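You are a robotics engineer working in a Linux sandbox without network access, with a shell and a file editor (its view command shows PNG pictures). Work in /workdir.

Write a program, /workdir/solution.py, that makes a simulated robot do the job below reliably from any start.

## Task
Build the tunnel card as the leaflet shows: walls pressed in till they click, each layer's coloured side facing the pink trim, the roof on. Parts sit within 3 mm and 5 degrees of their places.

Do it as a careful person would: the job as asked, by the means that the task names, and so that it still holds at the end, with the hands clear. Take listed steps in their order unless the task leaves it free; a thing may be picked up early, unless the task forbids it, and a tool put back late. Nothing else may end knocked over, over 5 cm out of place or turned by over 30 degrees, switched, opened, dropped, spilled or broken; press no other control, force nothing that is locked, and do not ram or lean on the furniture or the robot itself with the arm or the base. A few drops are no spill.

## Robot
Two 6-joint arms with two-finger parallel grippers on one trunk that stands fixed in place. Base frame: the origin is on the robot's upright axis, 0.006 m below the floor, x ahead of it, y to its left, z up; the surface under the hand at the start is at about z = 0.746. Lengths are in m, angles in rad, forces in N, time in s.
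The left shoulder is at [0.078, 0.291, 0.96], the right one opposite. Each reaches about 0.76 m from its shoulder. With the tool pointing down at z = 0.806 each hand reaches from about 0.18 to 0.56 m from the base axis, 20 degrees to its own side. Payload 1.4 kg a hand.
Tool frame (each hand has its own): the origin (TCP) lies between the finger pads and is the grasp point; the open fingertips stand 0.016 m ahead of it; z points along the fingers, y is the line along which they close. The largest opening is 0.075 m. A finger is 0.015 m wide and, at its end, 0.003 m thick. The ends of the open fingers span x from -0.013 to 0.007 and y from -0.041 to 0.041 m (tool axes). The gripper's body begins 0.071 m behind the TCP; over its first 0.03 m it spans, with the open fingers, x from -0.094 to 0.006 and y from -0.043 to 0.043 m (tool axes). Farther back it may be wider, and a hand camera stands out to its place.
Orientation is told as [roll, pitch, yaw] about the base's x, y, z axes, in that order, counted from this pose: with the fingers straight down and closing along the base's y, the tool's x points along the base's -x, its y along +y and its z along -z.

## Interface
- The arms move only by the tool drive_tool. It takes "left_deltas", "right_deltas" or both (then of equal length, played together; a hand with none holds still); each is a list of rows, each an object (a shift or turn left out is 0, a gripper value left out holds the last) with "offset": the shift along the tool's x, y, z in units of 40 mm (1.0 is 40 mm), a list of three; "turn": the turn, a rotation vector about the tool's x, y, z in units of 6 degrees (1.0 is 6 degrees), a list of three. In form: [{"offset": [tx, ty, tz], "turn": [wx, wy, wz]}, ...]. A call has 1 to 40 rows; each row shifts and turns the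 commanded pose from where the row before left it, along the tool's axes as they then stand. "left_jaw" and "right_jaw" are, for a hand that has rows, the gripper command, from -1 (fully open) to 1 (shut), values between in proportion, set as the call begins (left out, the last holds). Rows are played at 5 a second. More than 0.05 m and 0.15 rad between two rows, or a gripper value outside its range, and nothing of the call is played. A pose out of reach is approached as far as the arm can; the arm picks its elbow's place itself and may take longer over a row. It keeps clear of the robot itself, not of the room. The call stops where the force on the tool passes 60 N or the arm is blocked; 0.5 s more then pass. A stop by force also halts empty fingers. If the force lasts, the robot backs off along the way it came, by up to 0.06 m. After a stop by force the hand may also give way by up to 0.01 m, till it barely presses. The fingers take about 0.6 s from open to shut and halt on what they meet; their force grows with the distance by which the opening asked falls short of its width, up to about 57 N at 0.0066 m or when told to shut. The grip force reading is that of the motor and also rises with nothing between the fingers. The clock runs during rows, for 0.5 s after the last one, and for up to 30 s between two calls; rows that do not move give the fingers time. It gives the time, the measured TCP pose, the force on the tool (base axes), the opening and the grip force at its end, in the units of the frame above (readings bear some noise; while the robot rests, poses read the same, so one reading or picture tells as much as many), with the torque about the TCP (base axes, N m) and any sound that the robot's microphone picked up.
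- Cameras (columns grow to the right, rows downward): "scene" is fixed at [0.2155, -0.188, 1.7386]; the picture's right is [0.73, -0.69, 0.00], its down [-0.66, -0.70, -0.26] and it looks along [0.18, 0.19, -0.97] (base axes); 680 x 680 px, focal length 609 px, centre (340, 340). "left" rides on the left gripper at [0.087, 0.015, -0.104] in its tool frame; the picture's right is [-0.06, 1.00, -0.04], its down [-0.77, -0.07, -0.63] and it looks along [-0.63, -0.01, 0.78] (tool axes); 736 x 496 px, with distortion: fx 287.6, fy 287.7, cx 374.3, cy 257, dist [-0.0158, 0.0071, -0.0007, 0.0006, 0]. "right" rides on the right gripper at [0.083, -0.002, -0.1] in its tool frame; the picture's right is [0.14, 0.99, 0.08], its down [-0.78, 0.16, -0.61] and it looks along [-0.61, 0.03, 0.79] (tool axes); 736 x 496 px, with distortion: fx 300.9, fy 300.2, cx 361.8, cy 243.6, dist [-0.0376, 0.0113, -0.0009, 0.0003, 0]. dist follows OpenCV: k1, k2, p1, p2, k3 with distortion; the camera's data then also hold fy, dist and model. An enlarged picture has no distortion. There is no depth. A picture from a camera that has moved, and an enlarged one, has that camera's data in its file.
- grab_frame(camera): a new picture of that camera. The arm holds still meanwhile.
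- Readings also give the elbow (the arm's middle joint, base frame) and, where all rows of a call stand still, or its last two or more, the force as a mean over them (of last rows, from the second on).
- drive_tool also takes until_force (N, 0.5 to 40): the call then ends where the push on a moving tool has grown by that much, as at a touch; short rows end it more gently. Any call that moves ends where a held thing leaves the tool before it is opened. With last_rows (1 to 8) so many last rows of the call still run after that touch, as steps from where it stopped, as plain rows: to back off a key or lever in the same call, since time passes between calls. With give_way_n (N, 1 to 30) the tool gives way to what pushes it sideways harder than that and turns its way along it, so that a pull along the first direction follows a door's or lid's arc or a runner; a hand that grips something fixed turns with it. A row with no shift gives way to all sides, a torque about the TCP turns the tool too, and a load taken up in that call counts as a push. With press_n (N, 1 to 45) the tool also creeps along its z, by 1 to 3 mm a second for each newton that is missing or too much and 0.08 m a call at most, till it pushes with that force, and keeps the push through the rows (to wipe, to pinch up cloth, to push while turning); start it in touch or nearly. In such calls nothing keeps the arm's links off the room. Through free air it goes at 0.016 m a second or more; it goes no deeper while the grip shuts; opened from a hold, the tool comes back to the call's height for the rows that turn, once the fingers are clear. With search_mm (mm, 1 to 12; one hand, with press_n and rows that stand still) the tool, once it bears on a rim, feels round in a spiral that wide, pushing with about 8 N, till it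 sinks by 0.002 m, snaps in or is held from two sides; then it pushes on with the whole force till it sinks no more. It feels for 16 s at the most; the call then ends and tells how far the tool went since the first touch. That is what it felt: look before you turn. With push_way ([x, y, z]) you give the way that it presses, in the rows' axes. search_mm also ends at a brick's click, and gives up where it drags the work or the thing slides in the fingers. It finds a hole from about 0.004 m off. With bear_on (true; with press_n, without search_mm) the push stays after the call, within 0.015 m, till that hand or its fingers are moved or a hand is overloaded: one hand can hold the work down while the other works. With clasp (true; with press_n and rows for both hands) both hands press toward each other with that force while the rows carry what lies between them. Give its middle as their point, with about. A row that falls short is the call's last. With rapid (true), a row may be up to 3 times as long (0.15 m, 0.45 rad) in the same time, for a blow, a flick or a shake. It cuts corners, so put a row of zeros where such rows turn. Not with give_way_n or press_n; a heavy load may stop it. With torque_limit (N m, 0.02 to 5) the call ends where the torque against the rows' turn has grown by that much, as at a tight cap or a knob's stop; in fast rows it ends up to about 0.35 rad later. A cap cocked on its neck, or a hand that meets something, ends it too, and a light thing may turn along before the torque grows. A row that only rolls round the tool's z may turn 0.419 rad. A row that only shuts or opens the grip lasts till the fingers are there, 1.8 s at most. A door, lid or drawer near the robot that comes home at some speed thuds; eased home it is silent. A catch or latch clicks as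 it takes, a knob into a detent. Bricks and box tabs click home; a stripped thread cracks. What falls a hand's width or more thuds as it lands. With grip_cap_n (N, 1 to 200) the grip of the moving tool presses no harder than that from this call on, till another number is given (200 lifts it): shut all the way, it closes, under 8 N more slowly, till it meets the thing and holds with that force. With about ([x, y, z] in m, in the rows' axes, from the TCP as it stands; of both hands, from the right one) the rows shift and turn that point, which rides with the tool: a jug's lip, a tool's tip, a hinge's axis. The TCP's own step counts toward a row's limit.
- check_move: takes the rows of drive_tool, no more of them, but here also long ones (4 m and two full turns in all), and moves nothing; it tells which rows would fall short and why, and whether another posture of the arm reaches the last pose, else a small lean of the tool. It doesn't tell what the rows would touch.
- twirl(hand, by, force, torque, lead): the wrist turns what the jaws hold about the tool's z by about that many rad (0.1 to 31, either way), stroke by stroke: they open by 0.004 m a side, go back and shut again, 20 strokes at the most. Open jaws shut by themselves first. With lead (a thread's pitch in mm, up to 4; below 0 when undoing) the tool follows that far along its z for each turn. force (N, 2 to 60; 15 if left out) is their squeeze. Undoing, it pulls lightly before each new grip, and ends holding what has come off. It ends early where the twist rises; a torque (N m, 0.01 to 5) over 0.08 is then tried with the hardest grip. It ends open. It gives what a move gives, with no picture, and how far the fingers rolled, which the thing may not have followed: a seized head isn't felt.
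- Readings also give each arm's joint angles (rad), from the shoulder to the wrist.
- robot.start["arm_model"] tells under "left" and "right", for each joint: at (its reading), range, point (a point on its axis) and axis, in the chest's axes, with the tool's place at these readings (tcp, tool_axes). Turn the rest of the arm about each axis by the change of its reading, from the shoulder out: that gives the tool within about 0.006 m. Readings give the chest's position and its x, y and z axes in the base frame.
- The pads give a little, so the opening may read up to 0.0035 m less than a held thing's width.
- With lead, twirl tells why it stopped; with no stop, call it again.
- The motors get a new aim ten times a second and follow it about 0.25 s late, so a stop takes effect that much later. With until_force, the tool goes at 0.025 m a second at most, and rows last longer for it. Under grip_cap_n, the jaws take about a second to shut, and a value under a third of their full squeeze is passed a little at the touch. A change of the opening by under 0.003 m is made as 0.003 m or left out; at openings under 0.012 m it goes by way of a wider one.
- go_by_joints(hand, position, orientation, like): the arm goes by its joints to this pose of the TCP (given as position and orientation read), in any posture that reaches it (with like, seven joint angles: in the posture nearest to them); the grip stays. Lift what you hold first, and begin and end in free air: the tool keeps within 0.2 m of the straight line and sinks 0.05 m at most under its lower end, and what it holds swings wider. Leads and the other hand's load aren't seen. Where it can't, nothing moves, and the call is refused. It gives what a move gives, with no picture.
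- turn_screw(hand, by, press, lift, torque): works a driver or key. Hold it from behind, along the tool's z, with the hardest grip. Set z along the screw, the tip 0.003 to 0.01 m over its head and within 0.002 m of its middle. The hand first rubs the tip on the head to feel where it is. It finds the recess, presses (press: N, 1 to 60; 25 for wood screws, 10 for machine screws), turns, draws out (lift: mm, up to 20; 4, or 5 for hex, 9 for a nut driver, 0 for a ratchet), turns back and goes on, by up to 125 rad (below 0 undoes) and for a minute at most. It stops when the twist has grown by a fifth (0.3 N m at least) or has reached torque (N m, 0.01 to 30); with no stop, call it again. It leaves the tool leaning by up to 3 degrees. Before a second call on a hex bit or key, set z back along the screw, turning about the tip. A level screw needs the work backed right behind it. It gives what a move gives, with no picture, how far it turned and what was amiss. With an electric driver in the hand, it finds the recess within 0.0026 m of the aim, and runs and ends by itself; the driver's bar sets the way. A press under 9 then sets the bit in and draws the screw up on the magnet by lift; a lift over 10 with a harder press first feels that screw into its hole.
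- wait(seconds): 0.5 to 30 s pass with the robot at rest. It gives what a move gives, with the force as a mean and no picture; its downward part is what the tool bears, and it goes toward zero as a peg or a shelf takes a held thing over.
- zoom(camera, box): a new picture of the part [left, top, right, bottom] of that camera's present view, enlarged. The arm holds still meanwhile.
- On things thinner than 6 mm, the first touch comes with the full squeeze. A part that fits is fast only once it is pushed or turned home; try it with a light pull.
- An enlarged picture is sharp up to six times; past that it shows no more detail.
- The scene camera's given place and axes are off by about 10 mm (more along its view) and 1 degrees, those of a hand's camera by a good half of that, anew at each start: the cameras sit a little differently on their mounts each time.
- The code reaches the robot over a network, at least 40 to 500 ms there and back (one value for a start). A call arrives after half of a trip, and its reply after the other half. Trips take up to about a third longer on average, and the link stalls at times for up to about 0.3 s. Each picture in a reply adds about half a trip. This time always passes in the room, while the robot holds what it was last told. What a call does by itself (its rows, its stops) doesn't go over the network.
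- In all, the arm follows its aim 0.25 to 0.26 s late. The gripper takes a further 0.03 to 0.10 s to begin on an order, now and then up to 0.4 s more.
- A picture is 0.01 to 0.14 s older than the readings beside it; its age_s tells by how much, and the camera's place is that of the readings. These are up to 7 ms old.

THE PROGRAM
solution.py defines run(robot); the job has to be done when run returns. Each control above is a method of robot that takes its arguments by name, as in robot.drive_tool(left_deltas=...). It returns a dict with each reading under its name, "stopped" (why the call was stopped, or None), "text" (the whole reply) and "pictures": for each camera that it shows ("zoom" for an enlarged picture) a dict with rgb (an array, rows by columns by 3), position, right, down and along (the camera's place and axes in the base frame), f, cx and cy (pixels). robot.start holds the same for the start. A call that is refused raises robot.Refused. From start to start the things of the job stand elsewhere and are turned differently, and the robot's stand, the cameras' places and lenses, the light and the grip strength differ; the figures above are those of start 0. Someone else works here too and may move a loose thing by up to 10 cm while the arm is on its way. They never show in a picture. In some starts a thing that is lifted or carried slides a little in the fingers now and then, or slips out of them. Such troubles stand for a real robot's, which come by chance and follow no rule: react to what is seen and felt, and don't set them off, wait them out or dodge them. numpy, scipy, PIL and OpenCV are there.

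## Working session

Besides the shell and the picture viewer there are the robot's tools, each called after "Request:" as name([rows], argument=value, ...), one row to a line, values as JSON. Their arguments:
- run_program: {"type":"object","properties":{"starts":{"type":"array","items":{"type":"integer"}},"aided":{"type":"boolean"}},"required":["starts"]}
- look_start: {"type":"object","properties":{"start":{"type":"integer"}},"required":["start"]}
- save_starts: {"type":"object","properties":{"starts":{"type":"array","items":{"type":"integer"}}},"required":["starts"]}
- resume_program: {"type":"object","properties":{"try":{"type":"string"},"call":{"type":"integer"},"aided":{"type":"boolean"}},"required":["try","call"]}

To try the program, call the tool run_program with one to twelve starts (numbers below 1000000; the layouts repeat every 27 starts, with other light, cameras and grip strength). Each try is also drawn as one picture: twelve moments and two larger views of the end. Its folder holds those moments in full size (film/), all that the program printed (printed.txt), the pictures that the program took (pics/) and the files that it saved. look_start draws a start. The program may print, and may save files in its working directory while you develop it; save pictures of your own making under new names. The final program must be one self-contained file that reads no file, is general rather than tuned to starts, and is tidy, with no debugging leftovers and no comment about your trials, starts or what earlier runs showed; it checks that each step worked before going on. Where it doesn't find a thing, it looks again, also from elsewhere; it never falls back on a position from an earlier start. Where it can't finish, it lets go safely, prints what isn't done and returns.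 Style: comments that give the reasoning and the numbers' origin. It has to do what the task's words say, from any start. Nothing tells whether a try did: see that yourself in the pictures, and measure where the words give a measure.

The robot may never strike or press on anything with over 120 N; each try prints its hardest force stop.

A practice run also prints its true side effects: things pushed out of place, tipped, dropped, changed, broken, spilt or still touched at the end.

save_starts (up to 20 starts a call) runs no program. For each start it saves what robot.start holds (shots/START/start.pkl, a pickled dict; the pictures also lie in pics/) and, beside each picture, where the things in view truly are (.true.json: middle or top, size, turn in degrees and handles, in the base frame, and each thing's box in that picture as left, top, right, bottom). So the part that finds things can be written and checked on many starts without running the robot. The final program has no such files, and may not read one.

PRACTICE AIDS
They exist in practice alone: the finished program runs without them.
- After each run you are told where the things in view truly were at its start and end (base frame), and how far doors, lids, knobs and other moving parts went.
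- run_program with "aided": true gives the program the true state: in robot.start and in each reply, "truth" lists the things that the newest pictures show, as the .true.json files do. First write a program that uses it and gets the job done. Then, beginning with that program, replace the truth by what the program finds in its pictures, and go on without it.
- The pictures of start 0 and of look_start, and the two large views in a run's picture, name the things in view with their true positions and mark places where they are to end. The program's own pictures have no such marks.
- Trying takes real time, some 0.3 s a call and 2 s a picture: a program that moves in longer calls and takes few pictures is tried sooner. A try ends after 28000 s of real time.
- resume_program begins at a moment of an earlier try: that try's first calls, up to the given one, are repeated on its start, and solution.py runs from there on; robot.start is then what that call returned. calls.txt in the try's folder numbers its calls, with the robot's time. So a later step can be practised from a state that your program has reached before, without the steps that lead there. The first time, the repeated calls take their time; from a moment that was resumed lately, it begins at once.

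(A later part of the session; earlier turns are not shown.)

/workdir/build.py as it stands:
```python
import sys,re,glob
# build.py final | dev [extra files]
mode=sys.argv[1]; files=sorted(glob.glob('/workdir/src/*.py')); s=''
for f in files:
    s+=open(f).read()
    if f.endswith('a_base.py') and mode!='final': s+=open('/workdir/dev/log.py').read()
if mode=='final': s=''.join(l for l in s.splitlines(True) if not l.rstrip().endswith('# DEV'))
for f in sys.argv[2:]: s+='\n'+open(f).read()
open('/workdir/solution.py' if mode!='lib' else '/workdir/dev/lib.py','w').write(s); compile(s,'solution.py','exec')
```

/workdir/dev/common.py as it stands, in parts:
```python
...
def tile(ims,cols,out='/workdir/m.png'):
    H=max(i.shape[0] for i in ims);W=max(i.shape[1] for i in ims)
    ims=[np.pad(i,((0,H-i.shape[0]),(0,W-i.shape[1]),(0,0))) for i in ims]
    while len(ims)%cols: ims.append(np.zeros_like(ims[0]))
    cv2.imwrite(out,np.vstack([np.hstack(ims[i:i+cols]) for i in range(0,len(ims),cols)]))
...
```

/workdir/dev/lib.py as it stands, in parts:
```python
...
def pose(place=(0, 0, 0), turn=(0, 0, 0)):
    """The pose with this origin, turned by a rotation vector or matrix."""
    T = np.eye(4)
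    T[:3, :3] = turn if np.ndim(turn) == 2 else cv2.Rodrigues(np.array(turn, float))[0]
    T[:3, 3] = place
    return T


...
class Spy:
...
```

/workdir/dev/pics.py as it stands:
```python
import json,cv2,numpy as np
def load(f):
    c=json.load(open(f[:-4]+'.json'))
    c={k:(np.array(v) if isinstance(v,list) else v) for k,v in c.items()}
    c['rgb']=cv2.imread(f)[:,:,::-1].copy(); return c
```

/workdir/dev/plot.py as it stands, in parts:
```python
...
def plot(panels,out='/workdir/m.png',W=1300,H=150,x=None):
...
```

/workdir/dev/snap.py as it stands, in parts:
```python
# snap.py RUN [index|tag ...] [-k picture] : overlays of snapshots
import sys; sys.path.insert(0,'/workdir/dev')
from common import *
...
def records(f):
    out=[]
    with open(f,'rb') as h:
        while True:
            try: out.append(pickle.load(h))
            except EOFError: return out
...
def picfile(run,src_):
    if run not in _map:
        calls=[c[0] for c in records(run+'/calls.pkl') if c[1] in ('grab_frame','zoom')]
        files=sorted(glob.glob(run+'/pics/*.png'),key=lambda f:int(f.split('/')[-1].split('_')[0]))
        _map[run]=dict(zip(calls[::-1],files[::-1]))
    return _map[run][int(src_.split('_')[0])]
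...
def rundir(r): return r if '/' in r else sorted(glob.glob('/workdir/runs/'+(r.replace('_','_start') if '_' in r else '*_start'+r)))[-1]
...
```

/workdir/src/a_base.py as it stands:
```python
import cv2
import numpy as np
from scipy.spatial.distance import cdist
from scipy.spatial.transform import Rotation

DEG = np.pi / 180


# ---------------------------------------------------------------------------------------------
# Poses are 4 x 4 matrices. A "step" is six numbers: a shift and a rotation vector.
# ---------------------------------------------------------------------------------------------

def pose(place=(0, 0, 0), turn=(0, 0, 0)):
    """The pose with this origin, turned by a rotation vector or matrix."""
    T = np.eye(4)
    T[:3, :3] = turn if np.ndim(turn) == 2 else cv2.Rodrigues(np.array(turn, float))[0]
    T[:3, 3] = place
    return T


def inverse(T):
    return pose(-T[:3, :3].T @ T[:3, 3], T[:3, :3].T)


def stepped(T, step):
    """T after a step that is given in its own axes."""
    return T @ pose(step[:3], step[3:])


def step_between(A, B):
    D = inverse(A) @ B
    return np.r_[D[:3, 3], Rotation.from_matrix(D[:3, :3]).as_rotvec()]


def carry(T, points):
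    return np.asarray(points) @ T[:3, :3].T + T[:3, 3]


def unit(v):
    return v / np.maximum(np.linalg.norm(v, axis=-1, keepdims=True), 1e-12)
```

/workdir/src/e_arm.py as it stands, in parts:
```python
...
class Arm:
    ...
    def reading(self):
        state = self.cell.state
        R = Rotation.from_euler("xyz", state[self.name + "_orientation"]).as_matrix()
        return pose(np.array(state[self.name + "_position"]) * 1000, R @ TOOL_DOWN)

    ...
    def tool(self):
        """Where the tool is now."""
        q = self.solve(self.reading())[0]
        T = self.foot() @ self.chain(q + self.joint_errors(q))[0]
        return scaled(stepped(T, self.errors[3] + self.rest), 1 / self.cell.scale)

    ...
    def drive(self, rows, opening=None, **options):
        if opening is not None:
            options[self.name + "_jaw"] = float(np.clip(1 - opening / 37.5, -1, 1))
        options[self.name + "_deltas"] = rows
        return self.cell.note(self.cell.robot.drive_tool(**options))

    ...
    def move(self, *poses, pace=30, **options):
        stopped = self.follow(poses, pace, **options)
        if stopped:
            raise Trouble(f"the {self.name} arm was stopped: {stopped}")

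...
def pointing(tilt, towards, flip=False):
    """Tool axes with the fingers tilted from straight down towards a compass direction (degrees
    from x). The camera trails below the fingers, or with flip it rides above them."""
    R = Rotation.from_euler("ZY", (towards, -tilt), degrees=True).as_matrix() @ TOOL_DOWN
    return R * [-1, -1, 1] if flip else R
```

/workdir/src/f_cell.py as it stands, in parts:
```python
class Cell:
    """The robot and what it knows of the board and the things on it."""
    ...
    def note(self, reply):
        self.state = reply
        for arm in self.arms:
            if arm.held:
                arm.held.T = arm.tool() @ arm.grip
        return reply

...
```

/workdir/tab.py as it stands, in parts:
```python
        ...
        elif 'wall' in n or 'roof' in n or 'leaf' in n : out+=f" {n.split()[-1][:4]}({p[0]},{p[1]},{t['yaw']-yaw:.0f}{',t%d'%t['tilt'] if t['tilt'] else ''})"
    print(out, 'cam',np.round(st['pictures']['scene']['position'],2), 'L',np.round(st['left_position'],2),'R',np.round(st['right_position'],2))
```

Request:
run_program(starts=[1,0], aided=true)

```text
start 1: the program ran to its end; ended at 139 s after 104 calls; force stops 0; side effects: tunnel wall0 is still touched; picture: runs/011_start1/film.png
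truly, at the start (base frame, m): orange sky layer middle [0.352, -0.17, 0.783], turned -92.0 degrees; purple hill layer middle [0.526, 0.189, 0.776], turned -92.0 degrees; teal tree layer middle [0.358, 0.195, 0.778], turned -92.0 degrees; pink tulip layer middle [0.432, -0.173, 0.782], turned -92.0 degrees; cream window layer middle [0.438, 0.192, 0.784], turned -92.0 degrees; tunnel card roof middle [0.505, -0.21, 0.754], turned 113.0 degrees; white grooved wall middle [0.454, 0.286, 0.791], turned 77.0 degrees; white grooved wall middle [0.384, -0.291, 0.791], turned 88.0 degrees; tunnel card base middle [0.435, 0.01, 0.746], turned -92.0 degrees; blue project board middle [0.433, 0.01, 0.745], turned -92.0 degrees
truly, at the end (base frame, m): orange sky layer middle [0.352, -0.17, 0.783], turned -92.0 degrees; purple hill layer middle [0.526, 0.189, 0.776], turned -92.0 degrees; teal tree layer middle [0.358, 0.195, 0.778], turned -92.0 degrees; pink tulip layer middle [0.432, -0.173, 0.782], turned -92.0 degrees; cream window layer middle [0.438, 0.192, 0.784], turned -92.0 degrees; tunnel card roof middle [0.505, -0.21, 0.754], turned 113.0 degrees; white grooved wall middle [0.444, 0.07, 0.794], turned 88.0 degrees; white grooved wall middle [0.384, -0.292, 0.791], turned 88.0 degrees; tunnel card base middle [0.435, 0.01, 0.746], turned -92.0 degrees; blue project board middle [0.433, 0.01, 0.745], turned -92.0 degrees; tunnel card leaflet middle [0.717, 0.082, 0.865], turned -93.0 degrees

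start 0: the program ran to its end; ended at 152 s after 106 calls; force stops 0; side effects: tunnel wall0 is still touched; picture: runs/011_start0/film.png
truly, at the start (base frame, m): orange sky layer middle [0.38, -0.215, 0.797], turned -94.0 degrees; purple hill layer middle [0.57, 0.143, 0.79], turned -94.0 degrees; teal tree layer middle [0.4, 0.155, 0.793], turned -94.0 degrees; pink tulip layer middle [0.461, -0.22, 0.796], turned -94.0 degrees; cream window layer middle [0.483, 0.149, 0.798], turned -94.0 degrees; tunnel card roof middle [0.549, -0.272, 0.767], turned 83.0 degrees; white grooved wall middle [0.511, 0.269, 0.805], turned 86.0 degrees; white grooved wall middle [0.409, -0.339, 0.805], turned 86.0 degrees; tunnel card base middle [0.472, -0.036, 0.76], turned -94.0 degrees; blue project board middle [0.47, -0.036, 0.759], turned -94.0 degrees
truly, at the end (base frame, m): orange sky layer middle [0.38, -0.215, 0.797], turned -94.0 degrees; purple hill layer middle [0.571, 0.143, 0.79], turned -94.0 degrees; teal tree layer middle [0.401, 0.155, 0.793], turned -94.0 degrees; pink tulip layer middle [0.461, -0.22, 0.796], turned -94.0 degrees; cream window layer middle [0.483, 0.149, 0.798], turned -94.0 degrees; tunnel card roof middle [0.549, -0.272, 0.767], turned 83.0 degrees; white grooved wall middle [0.481, 0.023, 0.816], turned 88.0 degrees; white grooved wall middle [0.409, -0.339, 0.805], turned 86.0 degrees; tunnel card base middle [0.475, -0.038, 0.76], turned -95.0 degrees; blue project board middle [0.47, -0.036, 0.759], turned -94.0 degrees; tunnel card leaflet middle [0.754, -0.031, 0.879], turned -92.0 degrees
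```

```bash
cd /workdir && grep -v -e travel -e '  hunt' runs/011_start1/log.txt | tail -n +13 | cut -c1-220
```

```text
26 41s wallL 0.834 1.659
26 41s wallR 0.941 3.186
26 41s roof 0.966 5.077
26 41s teal 0.935 [-84.94 189.94   0.11   0.01  -0.07  -0.02] 5.843
26 41s cream 0.928 [  0.32 189.96   0.1    0.01  -2.67  -0.03] 6.019
26 41s purple 0.877 [ 90.18 189.93  -0.01   0.01  -0.08   0.04] 6.166
26 41s orange 0.975 [ -80.38 -190.03    0.22   -0.03    2.94   -0.02] 6.867
26 41s pink 0.953 [   5.09 -190.02    0.14   -0.02   -0.11   -0.04] 7.024
26 41s tilt 10
28 51s glance left 0.928 [ 0.39  0.03  0.44  0.01 -0.24 -0.15] 0.963
28 51s 0.934 [ 11.13 288.4    0.22   0.1   -0.11 -11.04]
30 54s at [  8.47 288.82  91.61] F [-4.4, 0.4, 0.7] open 33.8 0.0 [0.009, 0.567, 0.0, 1.703, 0.674, 1.478, -0.164]
31 56s closed [ 11.13 288.4    0.22   0.1   -0.11 -11.04] F [-0.8, 0.5, -0.1] open 11.0 58.9 [0.009, 0.569, 0.0, 1.702, 0.675, 1.48, -0.159]
32 58s lifted [ 11.52 288.97  33.13   0.11   0.   -10.93] F [-1.0, -0.1, -2.8] open 11.0 59.2 [0.009, 0.524, 0.0, 1.637, 0.787, 1.478, -0.159]
33 58s glance left 0.922 [ 1.25 -0.82  0.27  0.12  0.12 -0.17] 0.963
33 58s 0.832 [ 11.13 287.66  32.85  -1.24  -0.13 -14.12]
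36 67s glance right 0.946 [-1.58 -0.61 -1.94  0.14 -0.3  -0.13] 0.962
38 69s glance left 0.916 [-1.31  0.45 -0.67 -0.05  0.09  0.43] 0.963
40 69s glance right 0.936 [ 0.03  0.06 -0.04  0.01  0.   -0.01] 0.963
41 69s watch hover [np.float64(0.9018932874354562), np.float64(0.7978628673196795)] [12.39 42.07 15.28  1.66 -0.96  3.48] chg [ 1.63  2.6  -2.09  1.69 -1.05  3.49] tool in part [-2.67  0.04 93.53 -0.01 -8.65  0.02]
42 71s down0 [12.2  41.97 14.86  1.66 -0.96  3.48] F [0.6, -0.8, 6.7] open 10.8 58.8 [0.55, 0.813, 0.0, 1.211, 0.967, 1.614, 0.62]
43 73s down1 [11.91 41.97 14.51  1.54 -0.86  3.58] F [4.0, -3.6, 11.7] open 10.8 59.5 [0.55, 0.813, 0.0, 1.213, 0.965, 1.613, 0.62]
44 74s down2 [11.61 41.76 13.99  1.54 -0.85  3.47] F [5.4, -3.1, 13.2] open 10.8 59.4 [0.55, 0.812, 0.0, 1.216, 0.963, 1.613, 0.62]
45 76s down3 [11.6  42.01 13.62  1.31 -0.8   3.5 ] F [3.9, -1.6, 15.9] open 10.8 58.8 [0.548, 0.81, 0.0, 1.22, 0.96, 1.609, 0.62]
46 77s down4 [10.91 41.59 13.3   1.31 -0.81  3.5 ] F [2.8, -1.6, 17.8] open 10.8 58.8 [0.55, 0.808, 0.0, 1.225, 0.955, 1.609, 0.62]
47 78s down5 [10.93 41.58 12.78  1.31 -0.75  3.5 ] F [-2.7, 1.8, 17.6] open 10.8 58.7 [0.55, 0.81, 0.0, 1.223, 0.956, 1.609, 0.62]
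48 80s down6 [10.24 41.05 12.15  1.31 -0.76  3.44] F [1.8, -0.6, 22.7] open 10.8 59.2 [0.55, 0.81, 0.0, 1.225, 0.955, 1.609, 0.62]
49 81s down7 [ 9.24 41.13 11.32  1.3  -0.65  3.44] F [0.7, 0.3, 24.0] open 10.8 59.0 [0.55, 0.81, 0.0, 1.229, 0.953, 1.607, 0.62]
50 83s down8 [ 8.95 41.32 10.77  1.23 -0.47  3.44] F [-1.7, 1.5, 25.8] open 10.8 59.2 [0.548, 0.812, 0.0, 1.23, 0.951, 1.604, 0.62]
51 84s down9 [ 7.95 41.68  9.62  1.22 -0.24  3.33] F [-1.4, 2.2, 28.0] open 10.8 59.3 [0.548, 0.812, 0.0, 1.232, 0.951, 1.602, 0.618]
52 84s glance left 0.905 [ 1.7   4.79 -0.89 -0.52  0.01 -0.55] 0.963
54 84s glance right 0.923 [-0.44  0.07  0.09 -0.02  0.07  0.02] 0.965
55 84s watch pressed [np.float64(0.8489082969432314), np.float64(0.35770925110132157)] [ 8.85 42.22  9.44  0.8  -0.57  3.3 ] chg [ 0.93  0.48 -0.19 -0.43 -0.32 -0.03] tool in part [ 0.45 -0.12 99.23 -0.04 -8.8   0.38]
56 89s hold [ 8.86 42.01  9.44  0.79 -0.57  3.3 ] F [-2.1, 1.7, 27.5] open 10.8 58.6 [0.548, 0.813, 0.0, 1.232, 0.951, 1.6, 0.618]
57 90s side0 [ 8.74 41.97  9.28  0.35 -0.59  3.36] F [-2.1, 2.3, 27.3] open 10.8 59.0 [0.545, 0.806, 0.0, 1.244, 0.941, 1.597, 0.616]
58 92s side1 [ 8.8  42.63  9.16  0.01 -0.61  3.49] F [1.4, -1.6, 26.8] open 10.8 58.8 [0.541, 0.799, 0.0, 1.255, 0.934, 1.592, 0.616]
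59 93s side2 [ 9.35 43.5   9.36  0.02 -0.72  3.61] F [0.5, -0.5, 27.1] open 10.8 58.8 [0.539, 0.799, 0.0, 1.257, 0.932, 1.59, 0.614]
60 95s side3 [10.   44.37  9.12 -0.09 -0.83  3.71] F [2.2, -1.2, 27.0] open 10.8 59.1 [0.536, 0.794, 0.0, 1.265, 0.925, 1.59, 0.613]
61 96s up0 [11.95 43.36 11.14 -0.36 -1.02  3.79] F [-0.8, -0.2, 23.8] open 10.8 58.8 [0.536, 0.794, 0.0, 1.258, 0.927, 1.588, 0.613]
62 98s up1 [12.46 43.17 11.98 -0.36 -0.97  3.79] F [-4.1, 1.4, 18.2] open 10.8 59.1 [0.534, 0.796, 0.0, 1.251, 0.932, 1.588, 0.613]
63 99s up2 [12.57 42.75 12.72 -0.36 -0.9   3.67] F [-6.0, 1.6, 13.3] open 10.8 58.8 [0.536, 0.798, 0.0, 1.246, 0.935, 1.588, 0.613]
64 100s up3 [12.74 42.89 13.54 -0.36 -1.02  3.73] F [-4.5, 2.9, 8.8] open 10.8 58.9 [0.534, 0.796, 0.0, 1.246, 0.937, 1.588, 0.613]
65 102s up4 [13.49 43.82 14.43 -0.19 -1.01  3.81] F [-6.6, 3.4, 2.4] open 10.8 59.0 [0.534, 0.798, 0.0, 1.237, 0.944, 1.592, 0.613]
66 103s up5 [14.13 49.75 15.9   0.9  -1.21  3.93] F [-3.1, 1.3, -1.6] open 10.8 59.0 [0.532, 0.796, 0.0, 1.236, 0.955, 1.609, 0.611]
72 109s settled [ 9.79 63.04 13.57 -0.05 -0.06 -0.05] F [7.0, -3.3, -0.7] open 10.8 59.0 [0.501, 0.77, 0.0, 1.292, 0.927, 1.573, 0.513]
73 109s glance left 0.59 [ 2.61 -0.81 -4.41  0.56 -0.86 -0.13] 0.965
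75 109s glance right 0.935 [-0.58  0.09  0.34  0.04  0.03  0.06] 0.965
76 109s watch hover [np.float64(0.5504014272970562), np.float64(0.7814113597246127)] [ 9.22 63.15 10.4  -0.25  1.19  0.02] chg [-0.57  0.11 -3.16 -0.2   1.25  0.07] tool in part [ -2.66  -0.04 100.37  -0.08 -10.09  -0.29
82 117s settled [10.77 63.52 14.54 -0.02 -0.14  0.2 ] F [5.9, -3.2, -0.9] open 10.8 59.0 [0.508, 0.744, 0.0, 1.319, 0.906, 1.588, 0.52]
83 117s glance left 0.851 [-3.38 -1.29  1.79  0.86  0.74  0.24] 0.965
85 117s glance right 0.935 [ 0.5  -0.14 -0.02 -0.01 -0.07  0.  ] 0.964
86 117s watch hover [np.float64(0.7333908541846419), np.float64(0.8620689655172413)] [10.48 63.63 14.58  0.74 -0.52  0.36] chg [-0.29  0.11  0.05  0.76 -0.38  0.16] tool in part [-2.69  0.09 96.41 -0.05 -8.93  0.04]
87 120s down0 [ 8.88 63.79 13.15  0.85 -0.41  0.26] F [5.7, -3.9, -0.1] open 10.8 58.4 [0.51, 0.742, 0.0, 1.328, 0.902, 1.588, 0.52]
88 121s down1 [10.78 63.86 11.98  0.69 -0.63  0.35] F [-0.5, -0.5, 1.9] open 10.8 59.0 [0.506, 0.744, 0.0, 1.328, 0.895, 1.587, 0.52]
89 122s down2 [10.68 63.86 11.66  0.69 -0.63  0.35] F [0.4, -0.7, 2.0] open 10.8 58.7 [0.506, 0.744, 0.0, 1.332, 0.892, 1.587, 0.52]
90 124s down3 [ 9.91 64.02  8.77  0.73 -0.41  0.36] F [-1.4, 0.2, 1.9] open 10.8 58.6 [0.506, 0.749, 0.0, 1.333, 0.888, 1.587, 0.52]
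91 125s down4 [ 9.75 63.31  6.8   0.74 -0.52  0.24] F [-0.6, -0.3, 2.3] open 10.8 58.9 [0.508, 0.75, 0.0, 1.339, 0.881, 1.587, 0.522]
92 127s down5 [ 9.77 63.21  5.12  0.68 -0.52  0.24] F [-0.9, -0.7, 1.1] open 10.8 59.1 [0.51, 0.752, 0.0, 1.342, 0.876, 1.587, 0.522]
93 128s down6 [ 9.81 63.19  3.91  0.79 -0.41  0.25] F [-4.6, 1.6, 4.4] open 10.8 59.3 [0.508, 0.756, 0.0, 1.339, 0.876, 1.587, 0.522]
94 130s down7 [ 9.61 63.08  3.59  0.79 -0.41  0.25] F [5.2, -0.9, 8.2] open 10.8 59.0 [0.51, 0.756, 0.0, 1.342, 0.873, 1.587, 0.522]
95 131s down8 [ 9.89 63.01  3.24  0.63 -0.52  0.23] F [3.4, -1.5, 11.7] open 10.8 59.2 [0.508, 0.754, 0.0, 1.346, 0.869, 1.587, 0.522]
96 132s down9 [ 9.33 62.38  2.2   0.63 -0.53  0.23] F [-4.5, 1.8, 12.2] open 10.8 58.9 [0.51, 0.756, 0.0, 1.347, 0.867, 1.587, 0.522]
97 134s   TEXT ['heard: snap'] None
97 134s down10 [ 8.71 62.47  1.56  0.57 -0.41  0.11] F [2.8, -0.5, 14.6] open 10.8 59.3 [0.51, 0.754, 0.0, 1.354, 0.862, 1.583, 0.52]
98 135s down11 [ 8.23 62.15  1.    0.45 -0.24  0.1 ] F [2.1, 1.2, 16.5] open 10.8 59.1 [0.51, 0.754, 0.0, 1.354, 0.862, 1.58, 0.52]
99 137s down12 [ 7.62 62.14  0.35  0.33 -0.13  0.08] F [-1.8, 2.4, 20.1] open 10.8 59.4 [0.508, 0.756, 0.0, 1.354, 0.86, 1.58, 0.52]
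100 138s down13 [ 7.54 62.03  0.17  0.44 -0.13  0.1 ] F [1.2, 2.8, 20.7] open 10.8 58.8 [0.51, 0.757, 0.0, 1.354, 0.862, 1.58, 0.52]
101 138s glance left 0.893 [ 1.67  3.03 -1.11 -0.34  0.11 -0.39] 0.964
103 138s glance right 0.926 [-0.39  0.46  0.32  0.05  0.05  0.05] 0.966
104 138s watch pressed [np.float64(0.837037037037037), np.float64(0.3887832699619772)] [ 7.2  61.76  1.1   0.05 -0.18 -1.82] chg [-0.34 -0.26  0.93 -0.4  -0.06 -1.92] tool in part [-0.58  1.09 99.49  0.27 -9.22  2.27]
```

```bash
cd /workdir && grep -v -e travel -e '  hunt' runs/011_start0/log.txt | tail -n +21 | sed 's/ open.*//' | cut -c1-200; OMP_NUM_THREADS=1 python3 dev/snap.py 011_1;  OMP_NUM_THREADS=1 python3 dev/snap.py 011_1 3 5 7 -s 0.9
```

```text
26 44s tilt 20
28 54s glance left 0.849 [ 0.83 -0.35 -0.37  0.02  0.09 -0.31] 0.973
28 54s 0.706 [ 20.1  315.08  -0.03   0.06  -0.23   0.36]
32 60s at [ 17.45 315.12  91.57] F [2.0, -0.2, 0.7]
33 62s closed [ 20.1  315.08  -0.03   0.06  -0.23   0.36] F [0.9, -1.4, -0.9]
34 64s lifted [ 22.74 315.49  33.42   0.06  -0.28   0.36] F [4.8, -0.8, -2.5]
35 64s glance left 0.874 [-1.27 -0.53  0.35  0.08 -0.24  0.07] 0.973
35 64s 0.69 [ 22.71 316.19  32.66  -0.1   -0.04  -2.65]
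38 74s glance right 0.946 [-0.97 -1.37 -0.48  0.07 -0.23 -0.11] 0.973
40 75s glance left 0.931 [ 1.04 -0.4   0.17  0.15  0.06  0.49] 0.974
42 75s glance right 0.969 [-0.06  0.18  0.09 -0.01 -0.   -0.  ] 0.974
43 75s watch hover [np.float64(0.9086336965632859), np.float64(0.7310996563573883)] [10.55 40.2  19.35 -0.86  0.04  2.19] chg [ 0.54  0.53  0.66 -0.67  0.19  2.11] tool in part [ -5.23  -2.68  88.91  
44 79s down0 [10.78 39.46 17.77 -0.96 -0.08  2.09] F [0.2, 0.6, 1.8]
45 80s down1 [11.06 39.59 16.54 -0.97 -0.08  2.09] F [-0.5, -0.1, 4.3]
46 82s down2 [10.89 39.28 16.13 -0.97 -0.08  2.03] F [5.8, -4.1, 9.2]
47 83s down3 [10.96 39.58 15.92 -0.97 -0.08  2.03] F [4.0, -4.1, 12.2]
48 85s down4 [10.95 39.69 15.62 -0.97 -0.08  2.03] F [3.0, -3.6, 14.3]
49 86s down5 [10.9  39.92 14.88 -1.02 -0.13  2.01] F [1.5, -3.6, 16.1]
50 88s down6 [10.8  39.63 14.56 -1.01 -0.25  2.  ] F [2.7, -2.0, 16.4]
51 89s down7 [10.99 39.72 14.35 -1.02 -0.24  1.89] F [2.6, -1.9, 18.8]
52 91s down8 [11.03 39.76 13.5  -1.12 -0.35  1.73] F [-0.2, -1.6, 22.4]
53 92s down9 [11.07 39.72 12.81 -1.03 -0.23  1.71] F [-5.9, 3.6, 22.1]
54 92s glance left 0.903 [ 0.77  2.64 -2.21 -0.52 -0.16 -0.2 ] 0.974
56 92s glance right 0.927 [ 1.43 -0.74  0.17 -0.17 -0.05 -0.21] 0.975
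57 92s watch pressed [np.float64(0.8298407376362112), np.float64(0.7326332794830371)] [11.81 39.15 12.34 -1.65 -0.36  1.68] chg [ 0.72 -0.58 -0.48 -0.62 -0.12 -0.03] tool in part [ -5.96  -2.91  94.  
58 98s hold [12.53 38.72 12.31 -1.74 -0.48  1.69] F [-5.0, 3.6, 21.8]
59 99s side0 [12.89 38.87 12.67 -1.91 -0.54  1.63] F [-1.3, -1.6, 23.6]
60 101s side1 [13.22 38.83 12.24 -2.31 -0.79  1.69] F [-1.7, -0.7, 22.9]
61 102s side2 [13.14 39.18 12.27 -2.58 -0.79  1.64] F [-1.6, -1.5, 24.2]
62 104s side3 [13.67 39.61 12.41 -2.84 -0.92  1.77] F [-1.7, -0.5, 23.0]
63 105s up0 [14.11 39.32 13.23 -2.84 -0.92  1.77] F [-6.3, 2.4, 16.6]
64 107s up1 [14.42 39.16 14.54 -2.94 -0.98  1.78] F [-7.8, 3.0, 11.7]
65 108s up2 [14.83 39.28 15.37 -2.94 -0.93  1.84] F [-8.5, 4.3, 6.3]
66 110s up3 [15.07 40.17 16.1  -2.84 -0.92  1.88] F [-6.1, 3.4, 1.5]
67 111s up4 [12.99 45.57 17.65 -1.91 -0.59  2.14] F [-6.2, 4.7, -0.5]
68 113s up5 [12.04 46.56 20.37 -1.76 -0.36  2.22] F [-4.1, 2.1, -1.4]
74 120s settled [10.09 62.05 15.73  0.03 -0.23 -0.25] F [5.8, -4.7, 8.9]
75 120s glance left 0.572 [ 0.21 -1.79  2.62  0.43  0.31  0.06] 0.975
77 120s glance right 0.878 [ 1.5  -1.69  0.27 -0.29 -0.09 -0.25] 0.975
78 120s watch hover [np.float64(0.5454545454545454), np.float64(0.39888977002379067)] [11.76 64.02 11.56  0.68  0.1  -1.89] chg [ 1.64  1.97 -4.18  0.65  0.34 -1.65] tool in part [ -7.16  -2.56  94.45
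84 128s settled [ 9.26 63.35 14.6   0.03  0.1   0.23] F [1.9, -1.6, 0.6]
85 128s glance left 0.577 [-0.25 -0.47  0.44  0.13  0.04  0.11] 0.974
87 128s glance right 0.856 [ 1.86 -1.51  0.37 -0.29 -0.1  -0.31] 0.974
88 128s watch hover [np.float64(0.5597738287560582), np.float64(0.3873295910184443)] [10.47 63.14 12.34 -0.59  0.59  1.81] chg [ 1.21 -0.22 -2.26 -0.63  0.5   1.58] tool in part [ -9.39  -2.97  95.65 
89 131s down0 [ 8.8  63.73 10.02 -0.5   0.83  1.75] F [4.2, -3.5, 2.3]
90 133s down1 [ 8.7  63.63  9.51 -0.5   0.83  1.75] F [5.7, -4.1, 5.6]
91 134s down2 [ 8.83 63.25  9.18 -0.55  0.71  1.72] F [6.9, -4.1, 7.3]
92 136s down3 [ 8.87 63.94  8.38 -0.5   0.83  1.75] F [-1.6, 0.0, 6.5]
93 137s down4 [ 8.8  63.64  8.18 -0.5   0.83  1.75] F [1.5, -0.6, 10.8]
94 139s down5 [ 8.98 63.85  7.77 -0.5   0.83  1.75] F [2.7, -3.2, 13.9]
95 140s down6 [ 8.93 63.35  7.25 -0.5   0.71  1.69] F [-5.6, 4.1, 12.9]
96 142s down7 [ 8.82 63.12  7.   -0.61  0.72  1.53] F [-1.2, -0.1, 15.4]
97 143s down8 [ 9.3  63.61  6.72 -0.51  0.73  1.46] F [0.0, 0.1, 19.3]
98 145s down9 [ 9.27 63.63  5.86 -0.61  0.61  1.41] F [0.3, -0.7, 22.6]
99 146s down10 [ 9.78 63.56  5.23 -0.61  0.5   1.35] F [-1.1, 0.3, 24.9]
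100 148s down11 [ 9.76 63.71  4.5  -0.62  0.51  1.12] F [-0.2, 1.1, 26.2]
101 149s down12 [ 9.87 63.73  3.28 -0.56  0.4   1.14] F [-3.4, 1.9, 28.1]
102 151s down13 [ 9.99 63.53  3.08 -0.55  0.4   1.14] F [-3.0, 1.5, 27.1]
103 151s glance left 0.298 [-2.65  5.65  0.73  2.06  0.23  1.02] 0.974
105 151s glance right 0.747 [ 4.09 -2.31  1.27 -0.49 -0.16 -0.56] 0.974
106 151s watch pressed [np.float64(0.35806729939603105), np.float64(0.38048343777976723)] [12.07 63.95  2.89  0.29  0.26  0.77] chg [ 2.09  0.38 -0.17  0.85 -0.15 -0.36] tool in part [ -9.97  -2.86  9
[(0, 'survey', 26), (1, 'pre', 28), (2, 'lift', 33), (3, 'hover', 41), (4, 'pressed', 55), (5, 'hover', 76), (6, 'hover', 86), (7, 'pressed', 104)]
```

View /workdir/m.png

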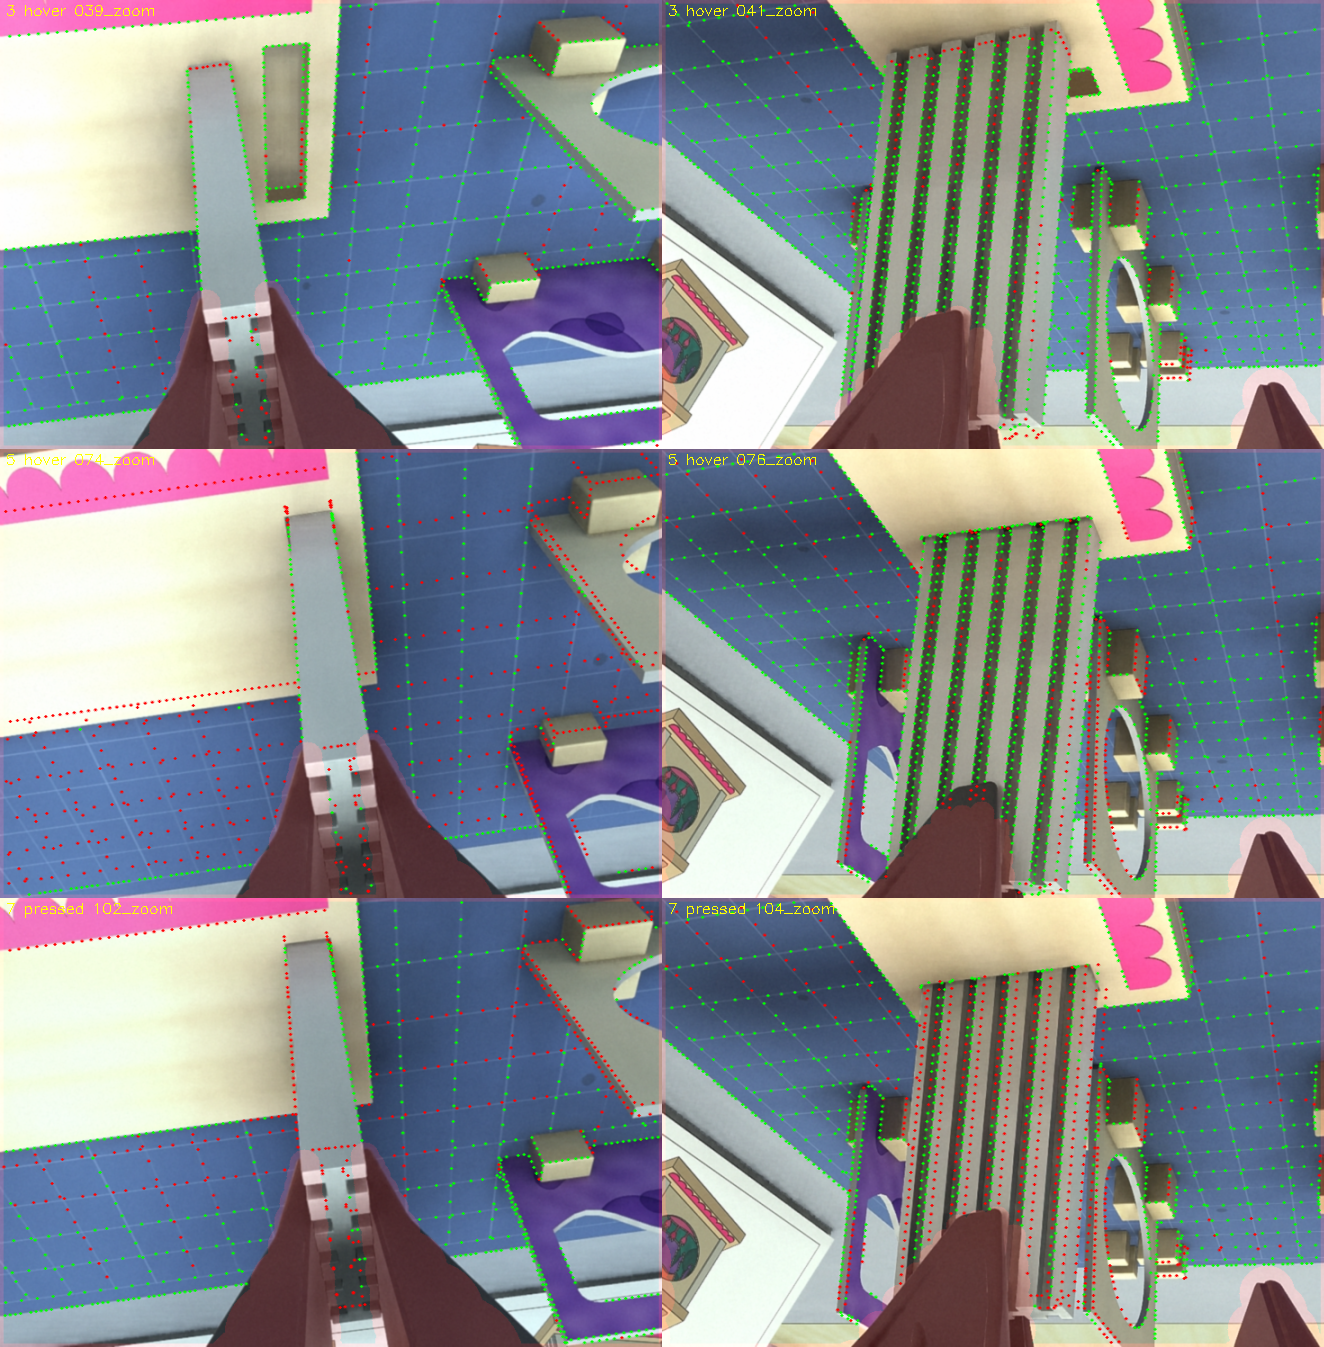

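```bash
cd /workdir && cat > /tmp/a.py <<'EOF'
import sys; sys.path.insert(0,'/workdir/dev')
from snap import *
ims=[]
for r,cs in (('011_1',(33,38,52,73,83,101)),('011_0',(35,40,54,75,85,103))):
    run=rundir(r)
    for c in cs:
        im=cv2.imread(picfile(run,'%d_'%c))[20:330,250:470]; im=cv2.resize(im,None,fx=1.15,fy=1.15); cv2.putText(im,str(c),(5,15),0,.5,(0,255,255)); ims.append(im)
tile(ims,6)
run=rundir('011_1')
for c in records(run+'/calls.pkl'):
    if c[0] in (28,30,31,32,33,34,37,38,40,52,73,83,101) and 'truth' in c[3]:
        t=c[3]['truth']; t=t['things'] if isinstance(t,dict) else t
        print(c[0],c[1],c[3].get('left_position'),[(x['centre'],x['foot_top_z']) for x in t if 'wall' in x['name'] and x['centre'][1]>0])
EOF
OMP_NUM_THREADS=1 python3 /tmp/a.py
```

```text
28 grab_frame None [([0.454, 0.286, 0.791], [0.74, 0.841])]
30 drive_tool [0.4524, 0.2882, 0.8266] [([0.454, 0.286, 0.791], [0.74, 0.841])]
31 drive_tool [0.4522, 0.2882, 0.8265] [([0.454, 0.288, 0.791], [0.74, 0.841])]
32 drive_tool [0.4529, 0.2887, 0.8583] [([0.454, 0.288, 0.822], [0.771, 0.873])]
33 grab_frame None [([0.454, 0.288, 0.822], [0.771, 0.873])]
34 drive_tool [0.4383, 0.044, 0.8601] [([0.443, 0.048, 0.817], [0.766, 0.868])]
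37 drive_tool [0.4421, 0.0445, 0.8447] [([0.446, 0.048, 0.803], [0.752, 0.854])]
38 grab_frame None [([0.446, 0.048, 0.803], [0.752, 0.854])]
40 grab_frame None [([0.446, 0.048, 0.803], [0.752, 0.854])]
52 grab_frame None [([0.446, 0.049, 0.802], [0.751, 0.853])]
73 grab_frame None [([0.444, 0.07, 0.8], [0.749, 0.851])]
83 grab_frame None [([0.445, 0.07, 0.804], [0.754, 0.855])]
101 grab_frame None [([0.444, 0.07, 0.794], [0.744, 0.845])]
```

View /workdir/m.png

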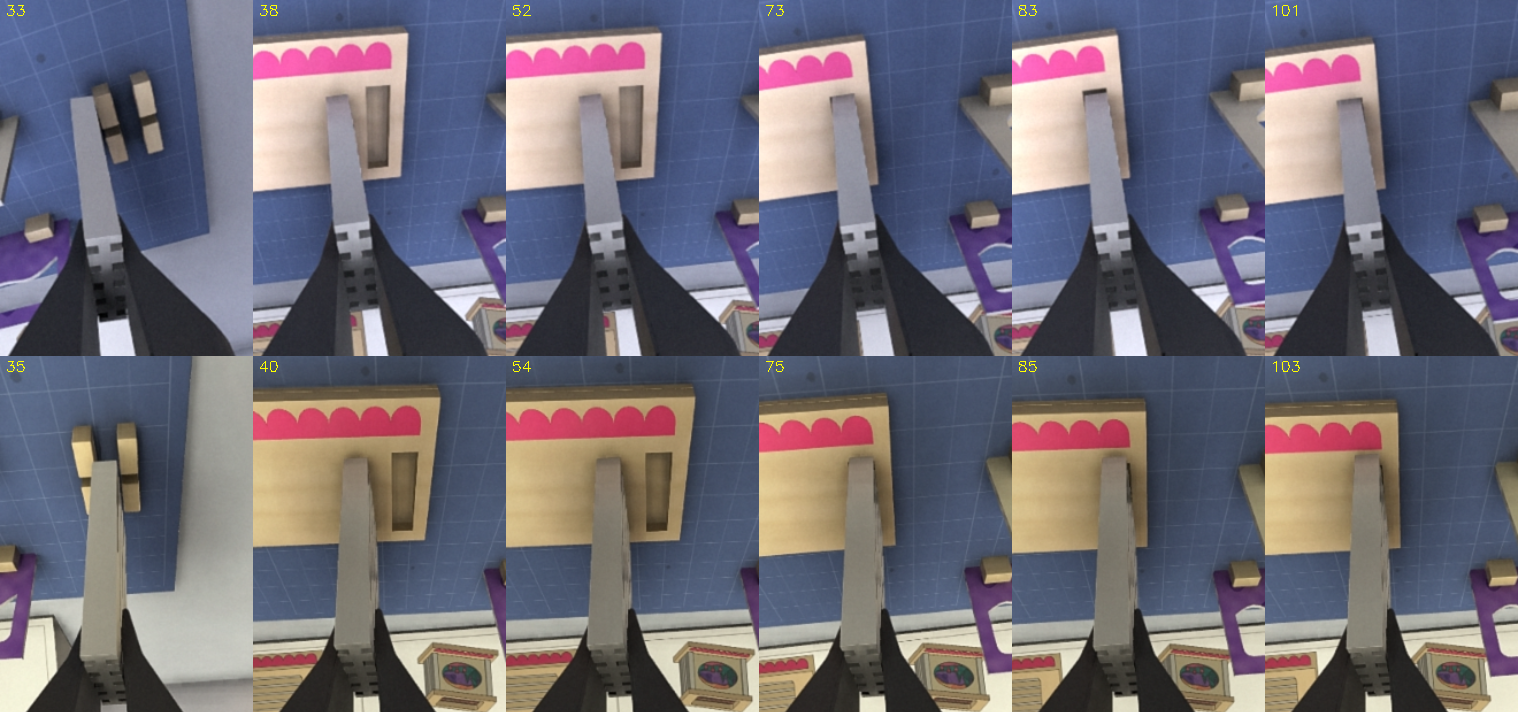

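```bash
cd /workdir
cat > dev/x3.py <<'EOF'
def nudge(arm,shifts,**o):
    R=arm.tool()[:3,:3]
    return arm.drive([{'offset':(R.T@np.array(s,float)/40).tolist()} for s in shifts],**o)
def run(robot):
    robot=Spy(robot); cell=Cell(robot); arm=cell.arms[0]; out={}
    arm.move(pose((0,60,230),pointing(35,-90)))
    def rec(tag): out.setdefault(tag,[]).append(np.r_[arm.reading()[:3,3],1000*np.delete(cell.state['left_joint angles'],2)])
    for i in range(20): nudge(arm,[(0,0,0)]); rec('zero')
    for i in range(12): nudge(arm,[(0,0,0.01)]); rec('tiny')
    for i in range(12):
        nudge(arm,[(0,0,-5)]); rec('d1'); nudge(arm,[(0,0,5)]); rec('u1')
    for i in range(12):
        nudge(arm,[(0,0,-1)]*5); rec('d5'); nudge(arm,[(0,0,1)]*5); rec('u5')
    for i in range(10):
        nudge(arm,[(0,0,-8)]); rec('a'); nudge(arm,[(0,0,-2)]); rec('b'); nudge(arm,[(0,0,10)]); rec('c')
    for i in range(20): nudge(arm,[(0,0,-1)]); rec('ramp')
    for i in range(20): nudge(arm,[(0.3,0,0)]); rec('rampx')
    for i in range(5): cell.note(robot.wait(seconds=0.5)); rec('wait')
    pickle.dump(out,open('out.pkl','wb'))
EOF
python3 build.py dev dev/x3.py
```

```text
(no output)
```

Request:
run_program(starts=[1,0])

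```text
start 1: the program ran to its end; ended at 151 s after 156 calls; force stops 0; side effects: none; picture: runs/012_start1/film.png
truly, at the start (base frame, m): orange sky layer middle [0.352, -0.17, 0.783], turned -92.0 degrees; purple hill layer middle [0.526, 0.189, 0.776], turned -92.0 degrees; teal tree layer middle [0.358, 0.195, 0.778], turned -92.0 degrees; pink tulip layer middle [0.432, -0.173, 0.782], turned -92.0 degrees; cream window layer middle [0.438, 0.192, 0.784], turned -92.0 degrees; tunnel card roof middle [0.505, -0.21, 0.754], turned 113.0 degrees; white grooved wall middle [0.454, 0.286, 0.791], turned 77.0 degrees; white grooved wall middle [0.384, -0.291, 0.791], turned 88.0 degrees; tunnel card base middle [0.435, 0.01, 0.746], turned -92.0 degrees; blue project board middle [0.433, 0.01, 0.745], turned -92.0 degrees
truly, at the end (base frame, m): orange sky layer middle [0.352, -0.17, 0.783], turned -92.0 degrees; purple hill layer middle [0.526, 0.189, 0.776], turned -92.0 degrees; teal tree layer middle [0.358, 0.195, 0.778], turned -92.0 degrees; pink tulip layer middle [0.432, -0.173, 0.782], turned -92.0 degrees; cream window layer middle [0.438, 0.192, 0.784], turned -92.0 degrees; tunnel card roof middle [0.505, -0.21, 0.754], turned 113.0 degrees; white grooved wall middle [0.454, 0.286, 0.791], turned 77.0 degrees; white grooved wall middle [0.384, -0.291, 0.791], turned 88.0 degrees; tunnel card base middle [0.435, 0.01, 0.746], turned -92.0 degrees; blue project board middle [0.433, 0.01, 0.745], turned -92.0 degrees; tunnel card leaflet middle [0.717, 0.082, 0.865], turned -93.0 degrees

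start 0: the program ran to its end; ended at 165 s after 156 calls; force stops 0; side effects: none; picture: runs/012_start0/film.png
truly, at the start (base frame, m): orange sky layer middle [0.38, -0.215, 0.797], turned -94.0 degrees; purple hill layer middle [0.57, 0.143, 0.79], turned -94.0 degrees; teal tree layer middle [0.4, 0.155, 0.793], turned -94.0 degrees; pink tulip layer middle [0.461, -0.22, 0.796], turned -94.0 degrees; cream window layer middle [0.483, 0.149, 0.798], turned -94.0 degrees; tunnel card roof middle [0.549, -0.272, 0.767], turned 83.0 degrees; white grooved wall middle [0.511, 0.269, 0.805], turned 86.0 degrees; white grooved wall middle [0.409, -0.339, 0.805], turned 86.0 degrees; tunnel card base middle [0.472, -0.036, 0.76], turned -94.0 degrees; blue project board middle [0.47, -0.036, 0.759], turned -94.0 degrees
truly, at the end (base frame, m): orange sky layer middle [0.38, -0.215, 0.797], turned -94.0 degrees; purple hill layer middle [0.57, 0.143, 0.79], turned -94.0 degrees; teal tree layer middle [0.4, 0.155, 0.793], turned -94.0 degrees; pink tulip layer middle [0.461, -0.22, 0.796], turned -94.0 degrees; cream window layer middle [0.483, 0.149, 0.798], turned -94.0 degrees; tunnel card roof middle [0.549, -0.272, 0.767], turned 83.0 degrees; white grooved wall middle [0.511, 0.269, 0.805], turned 86.0 degrees; white grooved wall middle [0.409, -0.339, 0.805], turned 86.0 degrees; tunnel card base middle [0.472, -0.036, 0.76], turned -94.0 degrees; blue project board middle [0.47, -0.036, 0.759], turned -94.0 degrees; tunnel card leaflet middle [0.754, -0.031, 0.879], turned -92.0 degrees
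```

```bash
cd /workdir && cat > /tmp/a.py <<'EOF'
import sys; sys.path.insert(0,'/workdir/dev')
from common import *
from plot import plot
P=[]
for r in ('012_start1','012_start0'):
    o=pickle.load(open(f'/workdir/runs/{r}/out.pkl','rb')); m=np.mean(o['zero'],0)
    for k,v in o.items():
        v=np.array(v)-m; print(k,v.mean(0)[:3],'sd',v.std(0),'dsd',np.diff(v,axis=0).std(0)[:3])
    print('b-a',(np.array(o['b'])-o['a']).mean(0)[:3],(np.array(o['b'])-o['a']).std(0))
    v=np.vstack([o[k] for k in ('zero','tiny','ramp','rampx','wait')])-m
    P+= [('xy',[v[:,0],v[:,1]]),('j1 j5 j6',[v[:,3],v[:,7],v[:,8]]),('j2 j3 j4',[v[:,4],v[:,5],v[:,6]])]
plot(P,H=140,W=1000)
EOF
OMP_NUM_THREADS=1 python3 /tmp/a.py
```

```text
zero [0. 0. 0.] sd [0. 0. 0. 0. 0. 0. 0. 0. 0.] dsd [0. 0. 0.]
tiny [0.08 0.   0.  ] sd [0.04 0.   0.   0.   0.   0.   0.   0.   0.  ] dsd [0.03 0.   0.  ]
d1 [ 0.36  0.98 -5.83] sd [0.78 0.44 1.07 0.95 3.83 5.43 2.91 0.   0.37] dsd [0.62 0.37 1.27]
u1 [ 1.3   0.57 -1.41] sd [0.54 0.47 0.99 0.9  3.09 3.46 1.6  0.   0.64] dsd [0.6  0.57 0.94]
d5 [ 0.35  1.4  -6.69] sd [0.44 0.49 0.87 0.49 2.7  6.68 5.35 0.   0.  ] dsd [0.57 0.61 1.31]
u5 [ 1.52  0.69 -1.98] sd [0.39 0.39 0.63 0.37 2.71 4.54 3.84 0.   0.  ] dsd [0.46 0.66 1.02]
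a [ 0.2   1.62 -9.78] sd [0.49 0.5  1.06 0.49 0.98 4.44 2.15 0.   0.  ] dsd [0.79 0.83 1.74]
b [  0.14   1.43 -11.68] sd [0.5  0.48 0.72 0.9  0.46 4.03 2.58 0.   0.6 ] dsd [0.7  0.6  0.86]
c [ 0.96  1.21 -2.29] sd [0.49 0.39 0.7  0.49 0.77 3.35 1.92 0.   0.  ] dsd [0.57 0.45 1.08]
ramp [ -0.21   1.5  -12.41] sd [ 0.26  0.41  6.19  0.77  0.87 24.74 23.01  0.    0.  ] dsd [0.35 0.57 0.78]
rampx [  4.03   1.05 -20.97] sd [ 2.14  0.53  0.9   1.6   6.52 13.05  4.27  0.    0.8 ] dsd [0.5  0.32 0.51]
wait [  6.5   1.5 -20.8] sd [0. 0. 0. 0. 0. 0. 0. 0. 0.] dsd [0. 0. 0.]
b-a [-0.06 -0.19 -1.9 ] [0.46 0.32 1.13 0.64 0.81 4.5  3.22 0.   0.6 ]
zero [-0. -0.  0.] sd [0.   0.   0.   0.   0.   0.92 0.   0.   0.  ] dsd [0. 0. 0.]
tiny [-0. -0.  0.] sd [0. 0. 0. 0. 0. 0. 0. 0. 0.] dsd [0. 0. 0.]
d1 [-0.56 -0.29 -7.03] sd [0.44 0.49 0.94 0.47 2.05 4.49 2.09 0.   1.28] dsd [0.53 0.69 1.35]
u1 [ 0.07 -0.48 -2.58] sd [0.54 0.59 0.66 0.5  2.1  4.29 2.37 0.   1.63] dsd [0.48 0.68 0.91]
d5 [-0.88  0.24 -7.61] sd [0.47 0.48 0.68 0.8  1.07 3.84 2.53 0.   0.55] dsd [0.58 0.56 0.77]
u5 [ 0.32 -0.28 -1.98] sd [0.37 0.57 0.6  0.8  1.03 3.01 1.8  0.   0.  ] dsd [0.54 0.9  0.75]
a [ -1.15   0.21 -11.03] sd [0.77 0.32 1.05 0.9  2.99 7.49 4.12 0.   0.  ] dsd [0.57 0.44 1.4 ]
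b [ -1.06   0.17 -13.03] sd [0.63 0.38 0.73 0.9  3.17 6.07 4.2  0.   0.  ] dsd [0.48 0.44 1.04]
c [-0.54 -0.05 -2.78] sd [0.68 0.26 0.84 0.87 2.93 6.45 3.94 0.   0.  ] dsd [0.46 0.3  0.92]
ramp [ -0.75   0.39 -13.17] sd [ 0.63  0.31  6.42  0.4   0.92 25.11 22.93  0.    0.  ] dsd [0.6  0.41 0.95]
rampx [  2.5    0.11 -22.1 ] sd [ 2.01  0.35  0.67  2.06  6.22 10.12  2.59  0.    1.39] dsd [0.48 0.4  0.51]
wait [  5.9   0.3 -22. ] sd [0. 0. 0. 0. 0. 0. 0. 0. 0.] dsd [0. 0. 0.]
b-a [ 0.09 -0.04 -2.  ] [0.21 0.24 0.51 0.   1.33 2.25 0.94 0.   0.  ]
```

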